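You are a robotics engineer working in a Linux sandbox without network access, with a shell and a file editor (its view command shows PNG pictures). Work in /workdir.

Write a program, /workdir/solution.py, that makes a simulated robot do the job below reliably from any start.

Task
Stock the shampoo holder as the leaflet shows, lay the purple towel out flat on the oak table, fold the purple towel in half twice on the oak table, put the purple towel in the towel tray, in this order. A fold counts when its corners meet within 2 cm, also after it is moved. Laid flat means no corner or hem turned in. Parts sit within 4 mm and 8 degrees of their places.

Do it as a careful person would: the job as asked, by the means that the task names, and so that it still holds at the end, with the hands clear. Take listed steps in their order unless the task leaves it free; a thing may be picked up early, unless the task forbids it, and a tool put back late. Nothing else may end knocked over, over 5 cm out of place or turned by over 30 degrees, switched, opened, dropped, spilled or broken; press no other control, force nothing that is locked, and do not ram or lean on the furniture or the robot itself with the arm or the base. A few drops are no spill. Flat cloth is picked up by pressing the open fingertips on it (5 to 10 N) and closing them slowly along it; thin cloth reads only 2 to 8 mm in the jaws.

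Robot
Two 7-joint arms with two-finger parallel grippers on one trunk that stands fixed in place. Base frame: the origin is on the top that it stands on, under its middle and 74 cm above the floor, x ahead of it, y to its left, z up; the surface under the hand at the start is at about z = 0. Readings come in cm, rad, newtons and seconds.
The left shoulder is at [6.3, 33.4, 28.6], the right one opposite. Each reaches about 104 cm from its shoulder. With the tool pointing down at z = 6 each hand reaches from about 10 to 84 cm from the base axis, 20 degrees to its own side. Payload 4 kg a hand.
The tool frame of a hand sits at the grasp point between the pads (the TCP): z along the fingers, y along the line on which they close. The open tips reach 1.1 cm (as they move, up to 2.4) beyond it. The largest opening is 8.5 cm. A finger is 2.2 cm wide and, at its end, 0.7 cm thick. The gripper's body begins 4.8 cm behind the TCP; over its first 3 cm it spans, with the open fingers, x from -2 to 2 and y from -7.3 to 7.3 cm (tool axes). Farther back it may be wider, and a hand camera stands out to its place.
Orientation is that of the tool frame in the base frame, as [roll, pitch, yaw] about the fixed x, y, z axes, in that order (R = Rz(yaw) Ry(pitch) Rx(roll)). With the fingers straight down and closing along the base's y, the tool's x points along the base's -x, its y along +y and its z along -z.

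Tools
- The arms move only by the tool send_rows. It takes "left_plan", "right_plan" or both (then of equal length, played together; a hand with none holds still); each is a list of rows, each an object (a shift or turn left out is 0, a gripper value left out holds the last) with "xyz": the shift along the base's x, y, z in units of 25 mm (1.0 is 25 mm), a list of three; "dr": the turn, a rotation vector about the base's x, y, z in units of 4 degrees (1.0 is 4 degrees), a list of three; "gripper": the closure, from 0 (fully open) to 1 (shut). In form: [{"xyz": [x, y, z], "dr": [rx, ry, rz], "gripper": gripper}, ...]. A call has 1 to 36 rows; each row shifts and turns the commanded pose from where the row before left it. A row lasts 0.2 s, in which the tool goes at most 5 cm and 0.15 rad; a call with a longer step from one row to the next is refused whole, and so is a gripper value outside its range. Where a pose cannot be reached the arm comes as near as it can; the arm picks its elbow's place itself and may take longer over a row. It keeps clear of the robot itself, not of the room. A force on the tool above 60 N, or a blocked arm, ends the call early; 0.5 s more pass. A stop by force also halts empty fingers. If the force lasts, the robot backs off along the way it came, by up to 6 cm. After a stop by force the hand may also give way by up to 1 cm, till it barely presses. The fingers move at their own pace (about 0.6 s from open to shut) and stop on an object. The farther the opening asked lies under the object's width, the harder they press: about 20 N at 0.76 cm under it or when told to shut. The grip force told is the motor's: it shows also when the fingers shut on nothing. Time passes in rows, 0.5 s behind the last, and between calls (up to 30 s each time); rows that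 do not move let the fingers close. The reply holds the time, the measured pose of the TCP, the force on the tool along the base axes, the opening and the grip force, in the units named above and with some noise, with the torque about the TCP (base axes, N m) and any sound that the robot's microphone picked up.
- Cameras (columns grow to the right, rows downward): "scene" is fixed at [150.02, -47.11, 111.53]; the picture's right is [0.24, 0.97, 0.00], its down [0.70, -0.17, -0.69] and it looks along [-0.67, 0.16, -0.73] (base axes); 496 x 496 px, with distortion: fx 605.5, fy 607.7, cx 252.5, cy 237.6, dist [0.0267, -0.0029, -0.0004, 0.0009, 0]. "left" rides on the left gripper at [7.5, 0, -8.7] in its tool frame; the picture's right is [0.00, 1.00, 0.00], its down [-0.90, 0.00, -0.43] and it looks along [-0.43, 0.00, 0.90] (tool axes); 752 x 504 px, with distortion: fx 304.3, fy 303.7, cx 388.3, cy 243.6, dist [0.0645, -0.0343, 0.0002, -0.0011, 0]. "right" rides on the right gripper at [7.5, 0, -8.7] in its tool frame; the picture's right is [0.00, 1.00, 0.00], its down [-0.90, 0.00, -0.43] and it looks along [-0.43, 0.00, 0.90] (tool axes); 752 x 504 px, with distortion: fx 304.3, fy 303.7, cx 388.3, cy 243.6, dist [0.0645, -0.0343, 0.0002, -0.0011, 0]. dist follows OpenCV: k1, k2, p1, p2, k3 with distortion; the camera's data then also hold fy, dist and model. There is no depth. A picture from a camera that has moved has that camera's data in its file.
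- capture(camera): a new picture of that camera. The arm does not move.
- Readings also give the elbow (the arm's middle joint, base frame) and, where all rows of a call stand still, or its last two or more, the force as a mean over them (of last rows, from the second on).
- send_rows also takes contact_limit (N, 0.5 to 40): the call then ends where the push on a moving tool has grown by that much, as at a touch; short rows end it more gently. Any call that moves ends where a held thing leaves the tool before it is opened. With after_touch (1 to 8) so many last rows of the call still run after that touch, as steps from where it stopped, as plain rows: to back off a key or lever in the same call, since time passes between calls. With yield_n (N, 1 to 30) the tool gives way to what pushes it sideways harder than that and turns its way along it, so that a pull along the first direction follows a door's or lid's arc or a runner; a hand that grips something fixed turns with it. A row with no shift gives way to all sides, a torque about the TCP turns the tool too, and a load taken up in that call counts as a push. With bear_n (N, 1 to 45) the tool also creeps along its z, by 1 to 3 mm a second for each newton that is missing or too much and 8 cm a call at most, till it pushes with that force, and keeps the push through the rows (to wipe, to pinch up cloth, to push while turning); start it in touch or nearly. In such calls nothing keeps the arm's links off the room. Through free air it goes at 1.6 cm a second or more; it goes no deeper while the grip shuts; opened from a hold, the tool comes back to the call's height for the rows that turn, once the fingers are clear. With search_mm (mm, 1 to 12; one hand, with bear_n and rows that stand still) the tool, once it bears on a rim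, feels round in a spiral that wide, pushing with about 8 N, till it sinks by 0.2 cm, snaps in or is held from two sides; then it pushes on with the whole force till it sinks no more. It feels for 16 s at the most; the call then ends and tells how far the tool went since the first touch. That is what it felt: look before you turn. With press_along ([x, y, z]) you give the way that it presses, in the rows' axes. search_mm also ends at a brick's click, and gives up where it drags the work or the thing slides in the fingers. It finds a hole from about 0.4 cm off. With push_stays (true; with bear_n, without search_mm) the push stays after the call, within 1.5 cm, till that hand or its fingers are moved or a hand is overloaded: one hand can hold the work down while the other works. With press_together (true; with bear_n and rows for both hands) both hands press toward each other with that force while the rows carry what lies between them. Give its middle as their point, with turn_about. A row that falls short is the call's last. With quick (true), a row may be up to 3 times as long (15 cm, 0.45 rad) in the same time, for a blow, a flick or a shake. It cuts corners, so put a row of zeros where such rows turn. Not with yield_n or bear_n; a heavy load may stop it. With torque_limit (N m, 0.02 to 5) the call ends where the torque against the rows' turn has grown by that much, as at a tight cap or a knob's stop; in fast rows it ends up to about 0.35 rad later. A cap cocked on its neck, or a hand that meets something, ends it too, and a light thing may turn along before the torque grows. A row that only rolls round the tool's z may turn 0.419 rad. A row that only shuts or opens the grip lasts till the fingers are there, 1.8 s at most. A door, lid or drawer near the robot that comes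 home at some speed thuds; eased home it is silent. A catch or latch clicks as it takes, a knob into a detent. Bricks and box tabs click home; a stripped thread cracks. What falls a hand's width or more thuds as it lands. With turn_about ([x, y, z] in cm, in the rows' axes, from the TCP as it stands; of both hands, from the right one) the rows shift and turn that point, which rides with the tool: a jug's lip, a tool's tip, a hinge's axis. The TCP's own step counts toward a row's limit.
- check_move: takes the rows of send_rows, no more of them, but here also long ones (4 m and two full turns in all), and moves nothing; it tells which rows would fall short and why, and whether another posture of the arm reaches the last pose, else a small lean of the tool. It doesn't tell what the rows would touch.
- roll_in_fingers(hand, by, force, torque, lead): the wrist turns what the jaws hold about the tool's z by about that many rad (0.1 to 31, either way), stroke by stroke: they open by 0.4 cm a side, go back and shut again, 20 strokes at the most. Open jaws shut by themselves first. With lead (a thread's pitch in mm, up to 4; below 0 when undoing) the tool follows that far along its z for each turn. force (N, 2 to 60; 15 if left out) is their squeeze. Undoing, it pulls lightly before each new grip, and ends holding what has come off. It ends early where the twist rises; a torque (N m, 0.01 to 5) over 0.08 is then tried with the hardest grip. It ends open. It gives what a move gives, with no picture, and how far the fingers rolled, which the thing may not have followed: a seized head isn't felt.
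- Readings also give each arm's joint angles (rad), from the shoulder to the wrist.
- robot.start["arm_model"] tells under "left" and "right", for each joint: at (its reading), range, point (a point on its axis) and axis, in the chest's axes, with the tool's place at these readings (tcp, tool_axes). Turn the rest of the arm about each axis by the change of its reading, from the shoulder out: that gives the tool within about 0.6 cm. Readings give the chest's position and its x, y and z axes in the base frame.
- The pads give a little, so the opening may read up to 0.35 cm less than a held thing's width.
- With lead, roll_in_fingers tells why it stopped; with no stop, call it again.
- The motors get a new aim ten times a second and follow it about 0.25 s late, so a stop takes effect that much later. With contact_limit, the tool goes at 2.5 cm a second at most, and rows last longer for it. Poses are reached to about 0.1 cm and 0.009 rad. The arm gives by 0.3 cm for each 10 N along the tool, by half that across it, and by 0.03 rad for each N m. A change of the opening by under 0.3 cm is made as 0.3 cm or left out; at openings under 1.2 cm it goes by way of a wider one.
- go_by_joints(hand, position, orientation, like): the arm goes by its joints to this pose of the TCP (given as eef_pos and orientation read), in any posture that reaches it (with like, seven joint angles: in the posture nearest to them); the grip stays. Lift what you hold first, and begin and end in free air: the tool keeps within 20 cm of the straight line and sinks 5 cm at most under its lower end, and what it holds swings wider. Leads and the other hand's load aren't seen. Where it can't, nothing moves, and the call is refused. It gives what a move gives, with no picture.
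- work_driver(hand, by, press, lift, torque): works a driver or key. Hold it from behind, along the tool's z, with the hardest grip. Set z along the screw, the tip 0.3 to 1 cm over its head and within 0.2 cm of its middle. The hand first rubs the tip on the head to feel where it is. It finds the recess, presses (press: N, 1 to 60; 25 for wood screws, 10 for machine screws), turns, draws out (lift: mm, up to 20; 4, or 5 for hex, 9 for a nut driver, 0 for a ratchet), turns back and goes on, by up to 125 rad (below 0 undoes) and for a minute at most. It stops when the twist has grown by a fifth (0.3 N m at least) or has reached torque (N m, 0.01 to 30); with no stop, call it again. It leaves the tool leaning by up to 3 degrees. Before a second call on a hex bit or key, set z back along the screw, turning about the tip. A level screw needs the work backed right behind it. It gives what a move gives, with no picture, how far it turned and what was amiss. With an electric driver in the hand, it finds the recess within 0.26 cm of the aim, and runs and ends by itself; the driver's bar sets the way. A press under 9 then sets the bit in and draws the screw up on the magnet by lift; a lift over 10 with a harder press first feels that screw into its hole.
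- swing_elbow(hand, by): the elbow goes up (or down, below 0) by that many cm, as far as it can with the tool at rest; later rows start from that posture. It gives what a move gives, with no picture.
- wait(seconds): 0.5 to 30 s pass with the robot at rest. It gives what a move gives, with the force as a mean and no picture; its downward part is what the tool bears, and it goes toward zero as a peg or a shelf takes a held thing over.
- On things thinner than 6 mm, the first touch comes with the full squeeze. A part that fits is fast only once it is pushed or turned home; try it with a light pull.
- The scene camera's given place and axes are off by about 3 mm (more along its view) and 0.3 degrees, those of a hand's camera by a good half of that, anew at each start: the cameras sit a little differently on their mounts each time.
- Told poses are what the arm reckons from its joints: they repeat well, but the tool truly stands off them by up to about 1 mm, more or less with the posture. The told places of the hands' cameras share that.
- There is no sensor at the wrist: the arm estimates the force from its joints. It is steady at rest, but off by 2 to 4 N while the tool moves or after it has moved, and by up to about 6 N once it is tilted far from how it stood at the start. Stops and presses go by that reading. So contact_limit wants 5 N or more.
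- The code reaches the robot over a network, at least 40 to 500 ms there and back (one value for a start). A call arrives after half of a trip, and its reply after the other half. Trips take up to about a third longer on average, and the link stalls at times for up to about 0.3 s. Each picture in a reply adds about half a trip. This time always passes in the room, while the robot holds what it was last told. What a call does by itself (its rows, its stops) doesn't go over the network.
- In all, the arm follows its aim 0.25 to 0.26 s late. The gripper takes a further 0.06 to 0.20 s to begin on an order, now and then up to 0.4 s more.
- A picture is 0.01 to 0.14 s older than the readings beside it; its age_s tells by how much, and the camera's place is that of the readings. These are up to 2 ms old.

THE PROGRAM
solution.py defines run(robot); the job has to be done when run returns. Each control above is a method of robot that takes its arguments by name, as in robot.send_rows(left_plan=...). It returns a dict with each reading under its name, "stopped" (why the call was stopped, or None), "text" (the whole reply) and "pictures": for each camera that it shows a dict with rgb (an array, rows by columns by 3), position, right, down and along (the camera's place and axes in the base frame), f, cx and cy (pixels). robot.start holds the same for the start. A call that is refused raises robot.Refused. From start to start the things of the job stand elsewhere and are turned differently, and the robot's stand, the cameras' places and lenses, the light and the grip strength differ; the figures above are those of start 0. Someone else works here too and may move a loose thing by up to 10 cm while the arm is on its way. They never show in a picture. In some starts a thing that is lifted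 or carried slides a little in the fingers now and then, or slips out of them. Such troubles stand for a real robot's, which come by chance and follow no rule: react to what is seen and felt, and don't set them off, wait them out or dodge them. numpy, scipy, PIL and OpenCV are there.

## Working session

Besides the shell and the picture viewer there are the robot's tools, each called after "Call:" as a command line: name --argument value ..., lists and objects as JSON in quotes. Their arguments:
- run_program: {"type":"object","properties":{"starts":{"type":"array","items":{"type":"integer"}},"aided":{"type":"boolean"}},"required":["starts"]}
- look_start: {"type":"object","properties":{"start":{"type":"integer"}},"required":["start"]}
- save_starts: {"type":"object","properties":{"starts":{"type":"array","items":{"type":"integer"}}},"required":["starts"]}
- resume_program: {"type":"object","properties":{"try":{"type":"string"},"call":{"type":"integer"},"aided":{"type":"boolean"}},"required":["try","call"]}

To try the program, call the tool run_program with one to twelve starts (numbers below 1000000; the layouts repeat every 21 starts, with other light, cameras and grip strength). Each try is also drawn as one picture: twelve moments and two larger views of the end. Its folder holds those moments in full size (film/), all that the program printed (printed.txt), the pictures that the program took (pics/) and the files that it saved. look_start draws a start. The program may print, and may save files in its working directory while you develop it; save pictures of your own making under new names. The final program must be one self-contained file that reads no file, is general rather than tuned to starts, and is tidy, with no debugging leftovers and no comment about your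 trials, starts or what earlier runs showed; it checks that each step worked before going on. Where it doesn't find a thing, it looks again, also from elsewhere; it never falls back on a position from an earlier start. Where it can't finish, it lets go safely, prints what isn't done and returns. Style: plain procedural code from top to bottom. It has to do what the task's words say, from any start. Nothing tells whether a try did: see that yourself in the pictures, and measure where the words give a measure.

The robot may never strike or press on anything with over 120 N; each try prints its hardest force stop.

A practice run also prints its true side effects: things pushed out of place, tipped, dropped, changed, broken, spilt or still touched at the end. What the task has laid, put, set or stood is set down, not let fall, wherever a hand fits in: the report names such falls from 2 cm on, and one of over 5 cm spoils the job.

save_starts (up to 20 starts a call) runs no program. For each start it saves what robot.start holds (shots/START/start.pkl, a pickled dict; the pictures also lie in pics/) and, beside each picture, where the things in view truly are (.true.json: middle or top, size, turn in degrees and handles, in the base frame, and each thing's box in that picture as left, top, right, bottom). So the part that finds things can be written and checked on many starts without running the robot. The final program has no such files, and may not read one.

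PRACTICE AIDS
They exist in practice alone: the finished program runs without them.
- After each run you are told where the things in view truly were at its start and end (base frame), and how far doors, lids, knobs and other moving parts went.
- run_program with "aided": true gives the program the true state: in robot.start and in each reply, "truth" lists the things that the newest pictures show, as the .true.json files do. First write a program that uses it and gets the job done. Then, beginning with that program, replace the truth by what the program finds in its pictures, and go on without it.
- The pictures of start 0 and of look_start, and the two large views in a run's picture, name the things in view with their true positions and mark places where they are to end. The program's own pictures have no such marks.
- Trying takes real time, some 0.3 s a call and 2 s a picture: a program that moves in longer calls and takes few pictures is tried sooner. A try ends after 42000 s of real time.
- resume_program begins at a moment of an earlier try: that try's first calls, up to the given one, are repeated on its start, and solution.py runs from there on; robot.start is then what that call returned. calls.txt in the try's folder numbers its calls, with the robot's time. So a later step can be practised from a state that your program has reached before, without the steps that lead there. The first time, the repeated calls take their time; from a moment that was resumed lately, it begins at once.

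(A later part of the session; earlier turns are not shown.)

View /workdir/v/m.png

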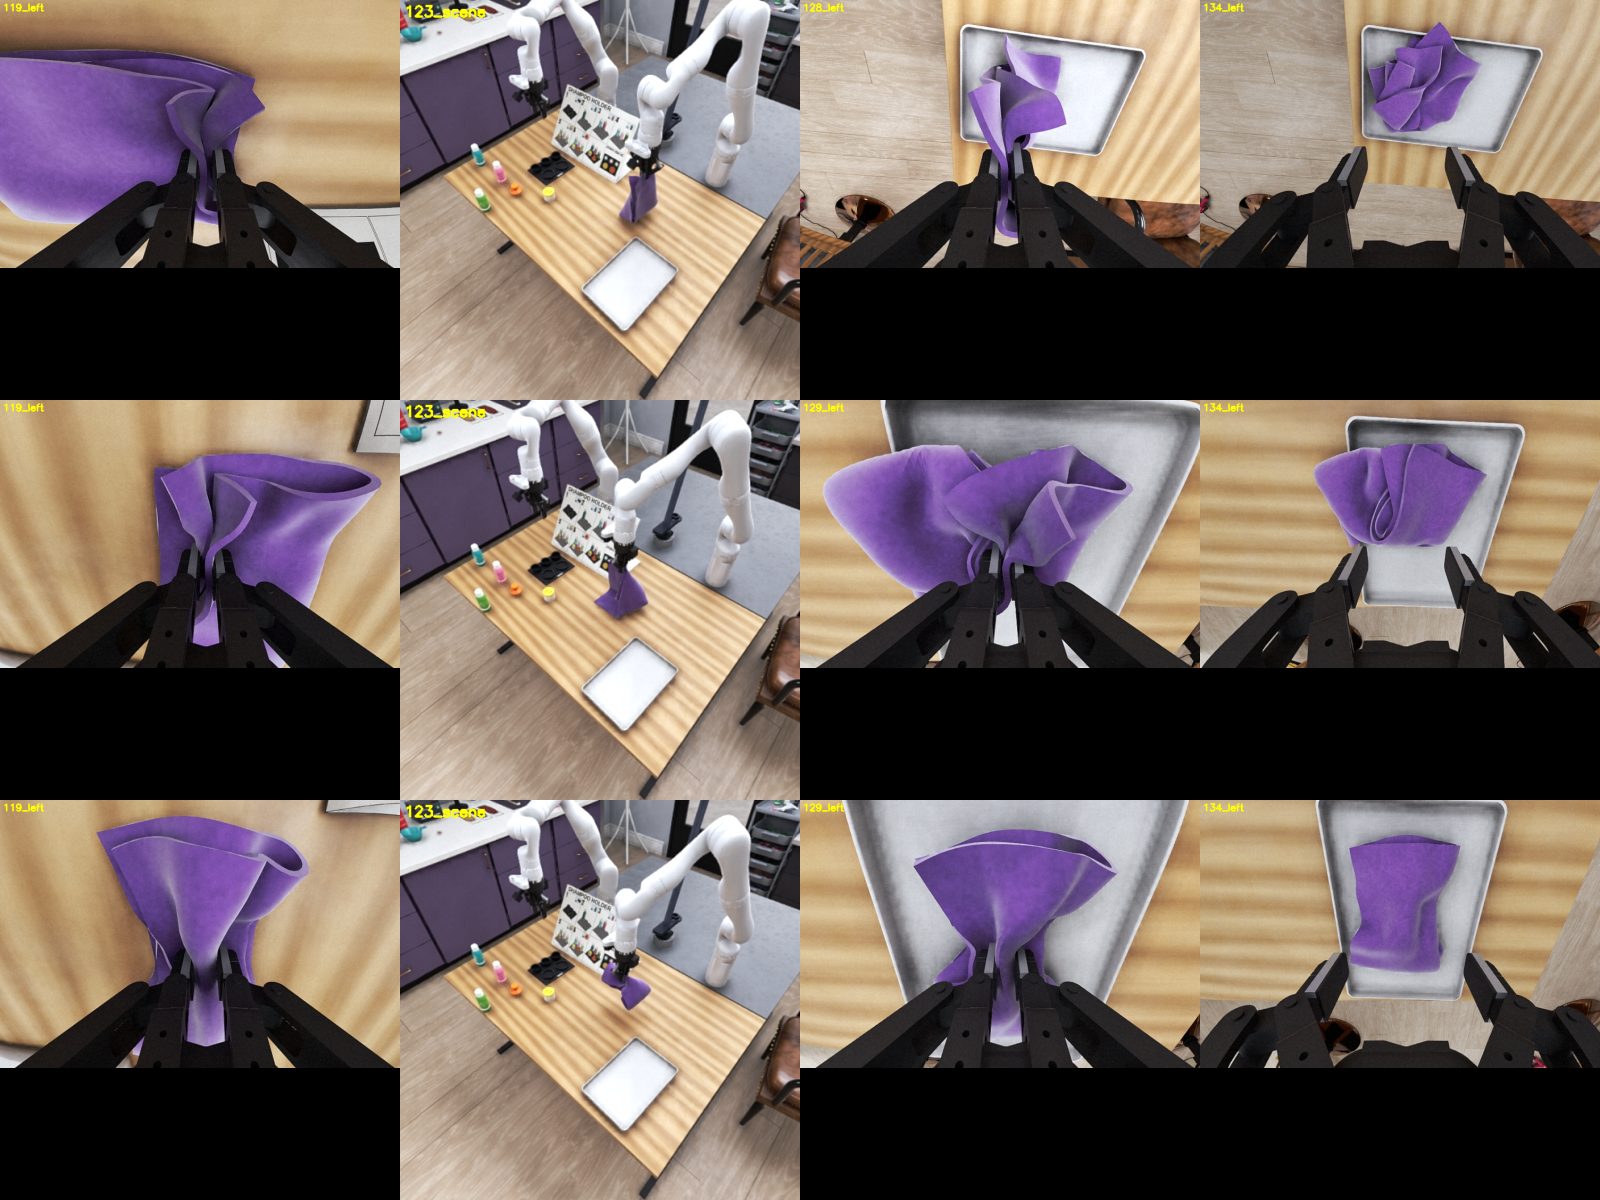

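```bash
cd /workdir && ls && ls runs && cat exp/base.py
```

```text
colstat.py
exp
lib0.py
mont.py
pics
runs
shots
solution.py
start0
tab.py
v
003_start1
004_start1
005_start1
006_start1
006_start10
006_start12
006_start8
007_start10
008_start10
009_start10
010_start10
011_start10
012_start10
013_start10
014_start10
015_start10
import time, json
import numpy as np, cv2
from scipy.spatial.transform import Rotation as Rot, Slerp

HANDS=('left','right')
G={}
def take(r):
    G['s']=r
    return r
def pos(h): return np.array(G['s'][h+'_eef_pos'],float)
def rot(h): return Rot.from_euler('xyz',G['s'][h+'_orientation']).as_matrix()
def width(h): return G['s'][h+'_width']
def down(psi,tilt=0.0):
    R=np.array([[-1,0,0],[0,1,0],[0,0,-1.0]])
    return Rot.from_euler('z',psi).as_matrix()@Rot.from_euler('y',-tilt).as_matrix()@R
def heading(R):
    return np.arctan2(-R[0,1],R[1,1])
SH={'left':np.array([6.0,33.0]),'right':np.array([6.0,-33.0])}
def azim(h,p): d=p[:2]-SH[h]; return np.arctan2(d[1],d[0])
def wrap(a): return (a+np.pi)%(2*np.pi)-np.pi
def rows_between(poses):
    out=[]
    for (p0,R0),(p1,R1) in zip(poses,poses[1:]):
        out.append({'xyz':[float(v) for v in (p1-p0)/2.5],'dr':[float(v) for v in np.degrees(Rot.from_matrix(R1@R0.T).as_rotvec())/4]})
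    return out
def seg(p0,R0,p1,R1,n,turn=None):
    out=[]
    if turn is None: turn=0
    Rz=lambda a:Rot.from_euler('z',a).as_matrix()
    rv=Rot.from_matrix(Rz(-turn)@R1@R0.T).as_rotvec()
    for i in range(1,n+1):
        t=i/n
        out.append((p0+(p1-p0)*t,Rz(turn*t)@Rot.from_rotvec(rv*t).as_matrix()@R0))
    return out
def move(goals,step=4.0,grip=None,turn=None,**kw):
    robot=G['robot']; n=1; turn=turn or {}
    goals={h:(np.array(p,float),rot(h) if R is None else R) for h,(p,R) in goals.items()}
    for h,(p,R) in goals.items():
        t=turn.get(h,0)
        ang=abs(t)+Rot.from_matrix(Rot.from_euler('z',-t).as_matrix()@R@rot(h).T).magnitude()
        n=max(n,int(np.ceil(np.linalg.norm(p-pos(h))/step)),int(np.ceil(ang/0.14)))
    plans={h:rows_between([(pos(h),rot(h))]+seg(pos(h),rot(h),p,R,n,turn.get(h))) for h,(p,R) in goals.items()}
    if grip is not None:
        for h in plans: plans[h][0]['gripper']=float(grip)
    for i in range(0,n,36):
        r=take(robot.send_rows(**{h+'_plan':v[i:i+36] for h,v in plans.items()},**kw))
        if r['stopped']: print('stopped',r['stopped']); break
    return r
def rel(h):
    q=G['s'][h+'_joint angles'][6]
    return np.pi+(-q if h=='left' else q)
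def go(h,p,psi,tilt=0.0,**kw):
    p=np.array(p,float)
    now=azim(h,pos(h))+rel(h); now+=wrap(heading(rot(h))-now)
    goal=azim(h,p)+(psi-azim(h,p))%(2*np.pi)
    return move({h:(p,down(psi,tilt))},turn={h:goal-now},**kw)
def grip(hs,g,n=1,**kw):
    if isinstance(hs,str): hs=[hs]
    return take(G['robot'].send_rows(**{h+'_plan':[{'gripper':float(g)}]*n for h in hs},**kw))
def show(tag,h=None):
    s=G['s']
    for k in ([h] if h else HANDS):
        print(f"{tag} t={s['clock']} real={time.time()-G['t0']:.0f} {k} p={s[k+'_eef_pos']} o={s[k+'_orientation']} F={s[k+'_force']} w={s[k+'_width']} gf={s[k+'_finger_force']} q={s[k+'_joint angles']} stop={s['stopped']} pics={list(s.get('pictures',{}))}")
def cap(c):
    r=G['robot'].capture(camera=c)
    for t in r.get('truth',[]) or []:
        G.setdefault('T',{})[t['name']]=t
        if t['name']=='purple towel': print('   towel',c,{k:v for k,v in t.items() if k not in('name','box')})
    return r['pictures'][c]
def init(robot):
    G['robot']=robot; G['t0']=time.time(); take(robot.start)
    tr=robot.start.get('truth') or []
    G['T']={t['name']:t for t in tr}
def ext(w):
    s=(w/2-0.6)/5.7
    return 2.4-5.7*(1-np.sqrt(1-s*s))
def G_of(w): return float(np.clip(1-w/8.5,0,1))
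def pinch(h,xy,psi,w=4.0,force=7,n=8,z0=2.0):
    robot=G['robot']
    go(h,[xy[0],xy[1],z0+ext(w)+4],psi,grip=G_of(w))
    go(h,[xy[0],xy[1],z0+ext(w)],psi); show('above',h)
    take(robot.send_rows(**{h+'_plan':[{'xyz':[0,0,-0.1]}]*int(z0/0.25+2)},contact_limit=5)); show('touch',h)
    take(robot.send_rows(**{h+'_plan':[{}]*2+[{'gripper':float(g)} for g in np.linspace(G_of(w),1,n)]+[{}]*2},bear_n=force)); show('shut',h)
def own(c='scene'):
    cap(c); return np.array(G['T']['purple towel']['own_corners'])
def path(plans,step=3.0,**kw):
    """plans: hand -> list of (p,R) waypoints"""
    robot=G['robot']; seq={h:[(pos(h),rot(h))] for h in plans}
    for k in range(len(next(iter(plans.values())))):
        n=1
        for h in plans:
            p0,R0=seq[h][-1]; p,R=plans[h][k]; R=R0 if R is None else R
            n=max(n,int(np.ceil(np.linalg.norm(np.array(p)-p0)/step)),int(np.ceil(Rot.from_matrix(R@R0.T).magnitude()/0.14)))
        for h in plans:
            p0,R0=seq[h][-1]; p,R=plans[h][k]; R=R0 if R is None else R
            seq[h]+=seg(p0,R0,np.array(p,float),R,n)
    rows={h:rows_between(v) for h,v in seq.items()}; n=len(next(iter(rows.values())))
    for i in range(0,n,36):
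        r=take(robot.send_rows(**{h+'_plan':v[i:i+36] for h,v in rows.items()},**kw))
        if r['stopped']: print('stopped',r['stopped']); break
def lean(h,p,psi,a):
    az=azim(h,np.array(p,float))
    return Rot.from_rotvec(a*np.array([np.sin(az),-np.cos(az),0])).as_matrix()@down(psi)
import builtins
_log=open('log.txt','a')
def print(*a):
    builtins.print(*a,file=_log); _log.flush()
def show(tag,h=None):
    s=G['s']
    for k in ([h] if h else HANDS):
        print(f"{tag} t={s['clock']} {k} p={s[k+'_eef_pos']} F={s[k+'_force']} w={s[k+'_width']} gf={s[k+'_finger_force']} {'STOP '+s['stopped'][:60] if s['stopped'] else ''}")
def cap(c):
    r=G['robot'].capture(camera=c)
    for t in r.get('truth',[]) or []:
        G.setdefault('T',{})[t['name']]=t
        if t['name']=='purple towel': print('   towel',c,t['own_corners'],t['top_z'],t['lies_open'])
    return r['pictures'][c]
def unit(v): v=np.array(v,float); return v/np.linalg.norm(v)
def facing(h,p,d):
    """heading with closing axis along d, wrist near the middle of its range"""
    a=np.arctan2(d[1],d[0])+np.pi/2; az=azim(h,np.array(p))
    return min((a,a+np.pi),key=lambda x:abs(wrap(x-az-np.pi)))
def scoop(h,edge,d,w=4.0,out=0.5,ztip=0.15,roll=0.0,n=8,psi=None,tilt=0.0):
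    """edge: point on the edge; d: inward unit direction"""
    robot=G['robot']; d=np.array([d[0],d[1],0.]); e=np.array([edge[0],edge[1],0.])
    c=e+d*(w/2-out)
    if psi is None: psi=facing(h,c,d)
    R=Rot.from_rotvec(-roll*np.cross([0,0,1],d)).as_matrix()@down(psi,tilt)
    at=lambda ww,z:c+np.array([0,0,z+1.1*abs(np.sin(tilt))])-R[:,2]*ext(ww)
    go(h,at(w,6),psi,tilt,grip=G_of(w))
    move({h:(at(w,1.5),R)})
    cmd=pos(h); rows=[]
    for ww,z in [(w,0.9),(w,0.5),(w,ztip),(w,ztip)]:
        p=at(ww,z); rows.append({'xyz':list((p-cmd)/2.5)}); cmd=p
    take(robot.send_rows(**{h+'_plan':rows})); show('press',h); rows=[]
    for ww in list(np.linspace(w,0,n+1)[1:])+[0,0]:
        p=at(max(ww,0.5),ztip); rows.append({'xyz':list((p-cmd)/2.5),'gripper':G_of(ww)}); cmd=p
    take(robot.send_rows(**{h+'_plan':rows})); show('shut',h)
def take(r):
    G['s']=r
    for l in r['text'].split('\n'):
        k=l.split(':')[0]
        if not (k in('clock','chest position','chest axes') or k.split('_',1)[-1] in ('eef_pos','orientation','force','torque','width','finger_force','joint angles','elbow') or 'joints allow' in k): print('      >',l[:260])
    return r
def take(r):
    G['s']=r
    for l in r['text'].split('\n'):
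        k=l.split(':')[0]
        if not (k in('clock','chest position','chest axes','taken') or k.split('_',1)[-1] in ('eef_pos','orientation','force','torque','width','finger_force','joint angles','elbow','mean force') or 'joints allow' in k): print('      >',l[:260])
    return r
def tc(): 
    r=G['robot'].check_move(left_plan=[{}])
    for t in r.get('truth',[]):
        if t['name']=='purple towel': G['T'][t['name']]=t
    return np.array(G['T']['purple towel']['own_corners'])
def nip(spec,w=4.0,out=0.5,ztip=0.1,roll=0.0,n=4,anchor=1.0,tilt=0.0):
    """spec: hand -> (edge point, inward direction[, psi])"""
    robot=G['robot']; F={}
    for h,sp in spec.items():
        d=np.array([sp[1][0],sp[1][1],0.]); e=np.array([sp[0][0],sp[0][1],0.]); c=e+d*(w/2-out)
        psi=sp[2] if len(sp)>2 else facing(h,c,d)
        R=Rot.from_rotvec(-roll*np.cross([0,0,1],d)).as_matrix()@down(psi,tilt)
        F[h]=(c,d,R,psi)
    def at(h,ww,z):
        c,d,R,psi=F[h]
        return c+d*anchor*(w-ww)/2+np.array([0,0,z+1.1*abs(np.sin(tilt))+(ww/2+0.7)*abs(np.sin(roll))])-R[:,2]*ext(ww)
    for h in F: go(h,at(h,w,5),F[h][3],tilt,grip=G_of(w))
    move({h:(at(h,w,1.5),F[h][2]) for h in F})
    plan={}
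    for h in F:
        cmd=pos(h); rows=[]
        for ww,z,g in [(w,0.8,w),(w,0.4,w),(w,ztip,w),(w,ztip,w)]+[(max(x,0.5),ztip,x) for x in list(np.linspace(w,0,n+1)[1:])+[0]]:
            p=at(h,ww,z); rows.append({'xyz':list((p-cmd)/2.5),'gripper':G_of(g)}); cmd=p
        plan[h+'_plan']=rows
    take(robot.send_rows(**plan))
    for h in F: show('shut',h)
def gaps(C):
    return ' '.join(f"{i}{j}:{np.round(C[i]-C[j],1).tolist()}" for i,j in ((0,1),(3,2),(0,3),(1,2)))
def fold_path(P,d,L,H,zend,n=10):
    out=[]
    for t in np.linspace(0,np.pi,n+1)[1:]:
        s=(1-np.cos(t))/2; s=0.5*s+0.5*t/np.pi
        out.append((P+np.array([*(d*L*s),H*np.sin(t)+zend*s]),None))
    return out
```

```bash
cd /workdir && cat exp/e9.py && cat exp/e8.py && cat lib0.py tab.py mont.py
```

```text
def run(robot):
    init(robot); C=own(); mode=MODE
    take(robot.wait(seconds=0.5))
    go('right',[50,-30,30],np.pi)
    print(mode)
    if mode=='Y':
        e,d=np.array([45.3,1.6]),unit([0,1])
        nip({'left':(e,d)},w=5.5,out=1.0,n=4,ztip=0.5); cap('left'); print(gaps(tc()))
        P=pos('left'); psi=heading(rot('left'))
        path({'left':[(P+[*(d*2),5],None),(P+[*(d*9),16],None),(P+[*(d*14),22],None)]},step=2); show('hang','left'); print(gaps(tc())); cap('scene')
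        go('left',[76,35.2,25],psi-np.pi/2,step=2); print(gaps(tc()))
        path({'left':[([77,35.2,21],None),([73,35.2,17],None),([65,35.2,9],None),([61.5,35.2,4.8],None)]},step=1.5); show('laid','left'); print(gaps(tc())); cap('left')
    if mode=='V':
        e,d=np.array([51.6,8.5]),unit([-1,0])
        nip({'left':(e,d)},w=5.5,out=1.0,n=4,ztip=0.5); cap('left'); print(gaps(tc()))
        P=pos('left'); psi=heading(rot('left'))
        path({'left':[(P+[*(d*1),5],None),(P+[*(d*4),16],None)]},step=2); show('hang','left'); print(gaps(tc())); cap('scene')
        go('left',[65.5,35.2,19],psi-np.pi/2,step=2); print(gaps(tc()))
        path({'left':[([65.5,38,12],None),([65.5,35,8],None),([65.5,32.5,4.8],None)]},step=1.5); show('laid','left'); print(gaps(tc())); cap('left')
    if mode=='W':
        e,d=np.array([49.3,10.5]),unit([-1,0])
        nip({'left':(e,d)},w=8.4,out=0.0,n=6,ztip=0.8,anchor=0); cap('left'); print(gaps(tc()))
        P=pos('left'); psi=heading(rot('left'))
        path({'left':[(P+[0,0,14],None)]},step=2); show('hang','left'); print(gaps(tc())); cap('scene')
        go('left',[67.5,35.2,18],psi-np.pi/2,step=2); print(gaps(tc()))
        path({'left':[([67.5,35.2,4.5],None)]},step=1.5); show('laid','left'); print(gaps(tc())); cap('left')
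    grip('left',G_of(6 if mode!='W' else 8.5)); print(gaps(tc()))
    path({'left':[(pos('left')+[0,0,10],None)]}); C=own(); print(gaps(C)); cap('left')
def run(robot):
    init(robot); C=own(); import random
    mode='fold' if G['s'].get('clock') else 'open'
    take(robot.wait(seconds=0.5))
    go('right',[50,-30,30],np.pi)
    if mode=='fold': e,d=np.array([45.0,23.9]),unit([0,-1])
    else: e,d=np.array([44.6,2.0]),unit([0,1])
    print(mode)
    nip({'left':(e,d)},w=6,out=1.0,n=4,ztip=0.7); cap('left'); print(gaps(tc()))
    P=pos('left'); psi=heading(rot('left'))
    path({'left':[(P+[*(d*2),5],None),(P+[*(d*9),16],None),(P+[*(d*14),27],None)]},step=2); show('hang','left'); print(gaps(tc())); cap('scene')
    turn=wrap(0-np.arctan2(d[1],d[0]))
    go('left',[76,35.2,27],psi+turn,step=2); print(gaps(tc())); cap('scene')
    path({'left':[([76,35.2,22],None),([72,35.2,16],None),([64,35.2,7],None),([61,35.2,4.2],None)]},step=1.5); show('laid','left'); print(gaps(tc())); cap('left')
    grip('left',G_of(6)); print(gaps(tc()))
    path({'left':[(pos('left')+[0,0,10],None)]}); C=own(); print(gaps(C)); cap('left')
import numpy as np, cv2, pickle
from tab import truth
def proj(c,P):
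    P=np.asarray(P,float); d=P-np.array(c['position'])
    z=d@np.array(c['along']); x=d@np.array(c['right'])/z; y=d@np.array(c['down'])/z
    k1,k2,p1,p2,k3=c['dist']; r=x*x+y*y; g=1+k1*r+k2*r*r+k3*r**3
    return np.stack([c['f']*(x*g+2*p1*x*y+p2*(r+2*x*x))+c['cx'], c['fy']*(y*g+p1*(r+2*y*y)+2*p2*x*y)+c['cy']],-1)
def start(s): return pickle.load(open(f'shots/{s}/start.pkl','rb'))
import json
def load(path):
    c=json.load(open(path[:-4]+'.json')); c={k:(np.array(v) if isinstance(v,list) else v) for k,v in c.items()}
    c['rgb']=cv2.imread(path)[...,::-1].copy(); return c
def ortho(c,ctr,yaw,z,half,res):
    a=np.radians(yaw); ex=np.array([np.cos(a),np.sin(a),0]); ey=np.array([-np.sin(a),np.cos(a),0])
    U,V=np.meshgrid(np.arange(-half[0],half[0],res),np.arange(half[1],-half[1],-res))
    q=proj(c,np.array([ctr[0],ctr[1],z])+U[...,None]*ex+V[...,None]*ey).astype(np.float32)
    return cv2.remap(c['rgb'],q[...,0],q[...,1],cv2.INTER_CUBIC)
import json,pickle,numpy as np,glob
def truth(s):
    d={}
    for c in ('scene','left','right'):
        for t in json.load(open(f'shots/{s}/pics/000_{c}.true.json'))['things']:
            d.setdefault(t['name'],t)
    return d
if __name__=='__main__':
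  for s in range(0,23):
    d=truth(s); st=pickle.load(open(f'shots/{s}/start.pkl','rb'))
    print('==',s,'L',st['left_eef_pos'],'R',st['right_eef_pos'],'cam',st['pictures']['scene']['position'], st['pictures']['scene']['rgb'].shape, st['pictures']['left']['f'])
    print('   ',' | '.join(f"{k.replace('shampoo holder','H').replace('small ','').replace('scalp ','')[:9]} {(v.get('centre') or v.get('top'))[:2]} {v.get('yaw','')}" for k,v in d.items()))
    t=d['purple towel']; print('    ',t['own_corners'],t['top_z'],t['lies_open'])
  for s in (1,2): print([v for k,v in truth(s).items() if 'tray' in k or 'table' in k])
import sys,cv2,numpy as np
def mont(ims,out,cols=2,w=None):
    ims=[cv2.imread(i) if isinstance(i,str) else i for i in ims]
    if w: ims=[cv2.resize(m,(w,int(m.shape[0]*w/m.shape[1])),interpolation=cv2.INTER_AREA if w<m.shape[1] else cv2.INTER_CUBIC) for m in ims]
    H=max(m.shape[0] for m in ims); W=max(m.shape[1] for m in ims)
    rows=(len(ims)+cols-1)//cols; o=np.zeros((rows*H,cols*W,3),np.uint8)
    for k,m in enumerate(ims): o[k//cols*H:k//cols*H+m.shape[0],k%cols*W:k%cols*W+m.shape[1]]=m
    cv2.imwrite(out,o)
if __name__=='__main__':
    cols=int(sys.argv[1]); w=int(sys.argv[2]); ims=[]
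    for f in sys.argv[3:]:
        m=cv2.imread(f); cv2.putText(m,f.split('/')[-1][:-4],(5,20),0,0.6,(0,255,255),2); ims.append(m)
    mont(ims,'/workdir/v/m.png',cols,w or None)
```

View /workdir/start0/pics/000_scene.png

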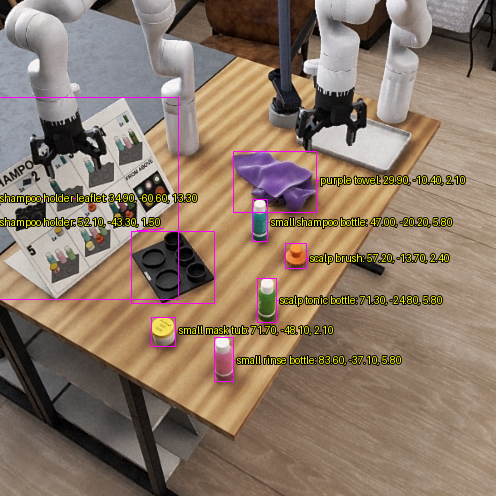

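```bash
cd /workdir && ls runs/015_start10 runs/015_start10/pics runs/010_start10/pics && cat runs/015_start10/log.txt && cat runs/010_start10/log.txt && cat exp/e7.py
```

```text
runs/010_start10/pics:
073_scene.json
073_scene.png
082_scene.json
082_scene.png
083_left.json
083_left.png
086_left.json
086_left.png
088_scene.json
088_scene.png
089_left.json
089_left.png
090_right.json
090_right.png
096_left.json
096_left.png
100_scene.json
100_scene.png
101_left.json
101_left.png
105_scene.json
105_scene.png
106_left.json
106_left.png
108_left.json
108_left.png

runs/015_start10:
calls.txt
film
film.png
log.txt
pics
printed.txt
solution.py

runs/015_start10/pics:
111_left.json
111_left.png
112_scene.json
112_scene.png
119_left.json
119_left.png
123_scene.json
123_scene.png
129_left.json
129_left.png
133_scene.json
133_scene.png
134_left.json
134_left.png
   towel scene [[51.6, 1.1, 0.9], [50.7, 2.1, 2.5], [51.4, 2.7, 0.3], [50.8, 2.8, 0.9]] 4.4 0.27
W
shut t=165.0 left p=[45.28, 10.49, 3.73] F=[0.8, 0.7, 11.6] w=1.6 gf=34.9 
   towel left [[51.4, 2.3, 1.5], [50.3, 3.2, 2.5], [50.9, 3.3, 0.3], [50.2, 3.4, 0.9]] 5.2 0.2
01:[1.1, -0.9, -1.0] 32:[-0.7, 0.1, 0.6] 03:[1.2, -1.1, 0.6] 12:[-0.6, -0.1, 2.2]
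hang t=167.2 left p=[44.99, 10.55, 17.09] F=[-0.6, -0.2, -1.4] w=1.52 gf=31.3 
01:[-1.7, -1.0, -2.7] 32:[1.2, 0.2, 1.9] 03:[0.5, -1.0, -0.2] 12:[3.4, 0.2, 4.4]
   towel scene [[47.9, 2.0, 10.7], [49.4, 3.1, 13.3], [46.5, 2.9, 8.9], [47.4, 3.0, 10.9]] 18.4 0.15
01:[0.4, 1.8, -3.2] 32:[-0.5, -0.8, 2.4] 03:[0.3, -0.8, -0.6] 12:[-0.6, -3.4, 5.0]
laid t=177.9 left p=[67.64, 35.23, 5.25] F=[-1.3, 0.5, 10.8] w=1.24 gf=40.0 
01:[-0.2, -0.7, -2.1] 32:[0.3, -3.5, 2.0] 03:[0.3, -1.2, -0.1] 12:[0.8, -4.0, 4.0]
   towel left [[60.8, 29.6, 2.6], [61.0, 30.3, 4.7], [60.2, 34.3, 0.7], [60.5, 30.8, 2.7]] 6.1 0.17
01:[0.3, -0.1, -2.0] 32:[0.0, -4.6, 0.0] 03:[-0.1, -1.0, -0.1] 12:[-0.4, -5.5, 1.9]
   towel scene [[60.2, 28.7, 0.7], [59.9, 28.8, 2.7], [60.3, 34.3, 0.8], [60.3, 29.7, 0.8]] 6.2 0.2
01:[0.3, -0.1, -2.0] 32:[0.0, -4.6, 0.0] 03:[-0.1, -1.0, -0.1] 12:[-0.4, -5.5, 1.9]
   towel left [[60.2, 28.7, 0.7], [59.9, 28.8, 2.7], [60.3, 34.3, 0.8], [60.3, 29.7, 0.8]] 6.2 0.2
   towel scene [[28.2, 47.8, 0.3], [53.2, 45.7, 0.5], [52.8, 3.8, 0.3], [26.8, 4.7, 0.5]] 1.5 0.98
shut t=123.3 left p=[30.17, 45.86, 2.8] F=[-3.3, -1.7, 13.3] w=0.68 gf=26.2 
shut t=123.3 right p=[29.06, 6.58, 2.81] F=[-1.6, 1.1, 4.7] w=0.32 gf=11.1 
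laid t=127.9 left p=[51.85, 43.99, 3.54] F=[-1.4, -0.4, 2.9] w=0.4 gf=14.6 
laid t=127.9 right p=[51.44, 5.54, 3.56] F=[-1.2, 0.6, 2.5] w=0.24 gf=9.0 
01:[-1.4, -0.1, 0.5] 32:[-1.3, 1.1, 1.5] 03:[0.5, 41.1, -0.9] 12:[0.6, 42.3, 0.1]
   towel scene [[51.9, 45.6, 1.0], [53.3, 45.7, 0.5], [52.7, 3.4, 0.4], [51.4, 4.5, 1.9]] 2.9 0.49
   towel left [[51.9, 45.6, 1.0], [53.3, 45.7, 0.5], [52.7, 3.4, 0.4], [51.4, 4.5, 1.9]] 2.9 0.49
01:[0.4, -0.3, 1.7] 32:[-0.8, 1.6, 1.7] 03:[3.2, 41.0, 0.0] 12:[2.0, 42.9, 0.0]
   towel left [[53.3, 45.8, 2.0], [52.9, 46.1, 0.3], [50.9, 3.2, 0.3], [50.1, 4.8, 2.0]] 2.1 0.5
   towel scene [[53.3, 45.8, 2.0], [52.9, 46.1, 0.3], [51.2, 3.0, 0.3], [50.5, 3.3, 1.4]] 2.1 0.5
01:[0.4, -0.3, 1.7] 32:[-0.7, 0.3, 1.1] 03:[2.8, 42.5, 0.6] 12:[1.7, 43.1, 0.0]
   towel left [[53.3, 45.8, 2.0], [52.9, 46.1, 0.3], [51.2, 3.0, 0.3], [50.5, 3.3, 1.4]] 2.1 0.5
   towel right [[53.3, 45.8, 2.0], [52.9, 46.1, 0.3], [51.2, 3.0, 0.3], [50.5, 3.3, 1.4]] 2.1 0.5
F1 done 131.5
shut t=142.6 left p=[46.89, 42.64, 2.96] F=[0.3, -1.3, 6.4] w=0.96 gf=37.7 
   towel left [[52.9, 43.9, 4.8], [51.7, 45.8, 0.3], [51.3, 3.2, 0.3], [50.7, 3.4, 1.4]] 4.8 0.49
laid t=148.9 left p=[44.61, 5.76, 4.65] F=[1.3, -0.8, 3.3] w=0.96 gf=37.7 
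01:[1.3, -4.3, 3.2] 32:[-0.6, 0.2, 0.9] 03:[0.1, 1.5, 4.6] 12:[-1.8, 6.0, 2.3]
   towel scene [[51.0, 4.3, 5.8], [49.6, 8.7, 2.6], [51.4, 2.7, 0.3], [50.8, 2.9, 1.2]] 5.8 0.24
   towel left [[51.0, 4.3, 5.8], [49.6, 8.7, 2.6], [51.4, 2.7, 0.3], [50.8, 2.9, 1.2]] 5.8 0.24
01:[0.9, -1.1, -0.8] 32:[-0.6, 0.2, 0.9] 03:[0.7, -1.4, 1.7] 12:[-0.8, -0.1, 3.4]
   towel scene [[51.6, 1.1, 0.9], [50.7, 2.1, 2.5], [51.4, 2.7, 0.3], [50.8, 2.8, 0.9]] 4.4 0.27
01:[0.9, -1.0, -1.6] 32:[-0.6, 0.1, 0.6] 03:[0.8, -1.7, 0.0] 12:[-0.7, -0.6, 2.2]
   towel left [[51.6, 1.1, 0.9], [50.7, 2.1, 2.5], [51.4, 2.7, 0.3], [50.8, 2.8, 0.9]] 4.4 0.27
   towel left [[51.6, 1.1, 0.9], [50.7, 2.1, 2.5], [51.4, 2.7, 0.3], [50.8, 2.8, 0.9]] 4.4 0.27
def run(robot):
    init(robot); C=own()
    e=unit(C[3,:2]-C[0,:2]); d=np.array([-e[1],e[0]])
    nip({'left':(C[0,:2]+e*1.8,d),'right':(C[3,:2]-e*1.8,d,np.arctan2(d[1],d[0])-np.pi/2)},w=3,out=0.5,n=3)
    P={h:pos(h) for h in HANDS}; tgt={'left':C[1,:2]+e*1.8-d*1.5,'right':C[2,:2]-e*1.8-d*1.5}
    path({h:fold_path(P[h],unit(tgt[h]-P[h][:2]),np.linalg.norm(tgt[h]-P[h][:2]),9,1.0) for h in HANDS},step=2); show('laid'); print(gaps(tc())); cap('scene'); cap('left')
    grip(HANDS,G_of(5)); print(gaps(tc())); cap('left')
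    path({h:[(pos(h)+[0,0,8],None)] for h in HANDS}); C=own(); print(gaps(C)); cap('left'); cap('right'); print('F1 done',G['s']['clock'])
    go('right',[50,-15,25],np.pi)
    a=(C[0,:2]+C[1,:2])/2; b=(C[2,:2]+C[3,:2])/2; e=unit(b-a)
    a=a-d*6.2; b=b-d*6.2
    nip({'left':(a,e)},w=4.5,out=0.7,n=4,ztip=0.2); cap('left')
    P=pos('left'); t=b-e*2.5
    path({'left':fold_path(P,unit(t-P[:2]),np.linalg.norm(t-P[:2]),15,2.0,14)},step=2); show('laid','left'); print(gaps(tc())); cap('scene'); cap('left')
    grip('left',G_of(6)); print(gaps(tc()))
    path({'left':[(pos('left')+[0,0,8],None)]}); C=own(); print(gaps(C)); cap('left')
    go('left',[44,18,15],np.pi,-0.2); cap('left')
```

```bash
cd /workdir && python3 mont.py 3 640 runs/010_start10/pics/108_left.png runs/015_start10/pics/111_left.png runs/015_start10/pics/119_left.png runs/015_start10/pics/123_scene.png runs/015_start10/pics/129_left.png runs/015_start10/pics/134_left.png
```

```text
(no output)
```

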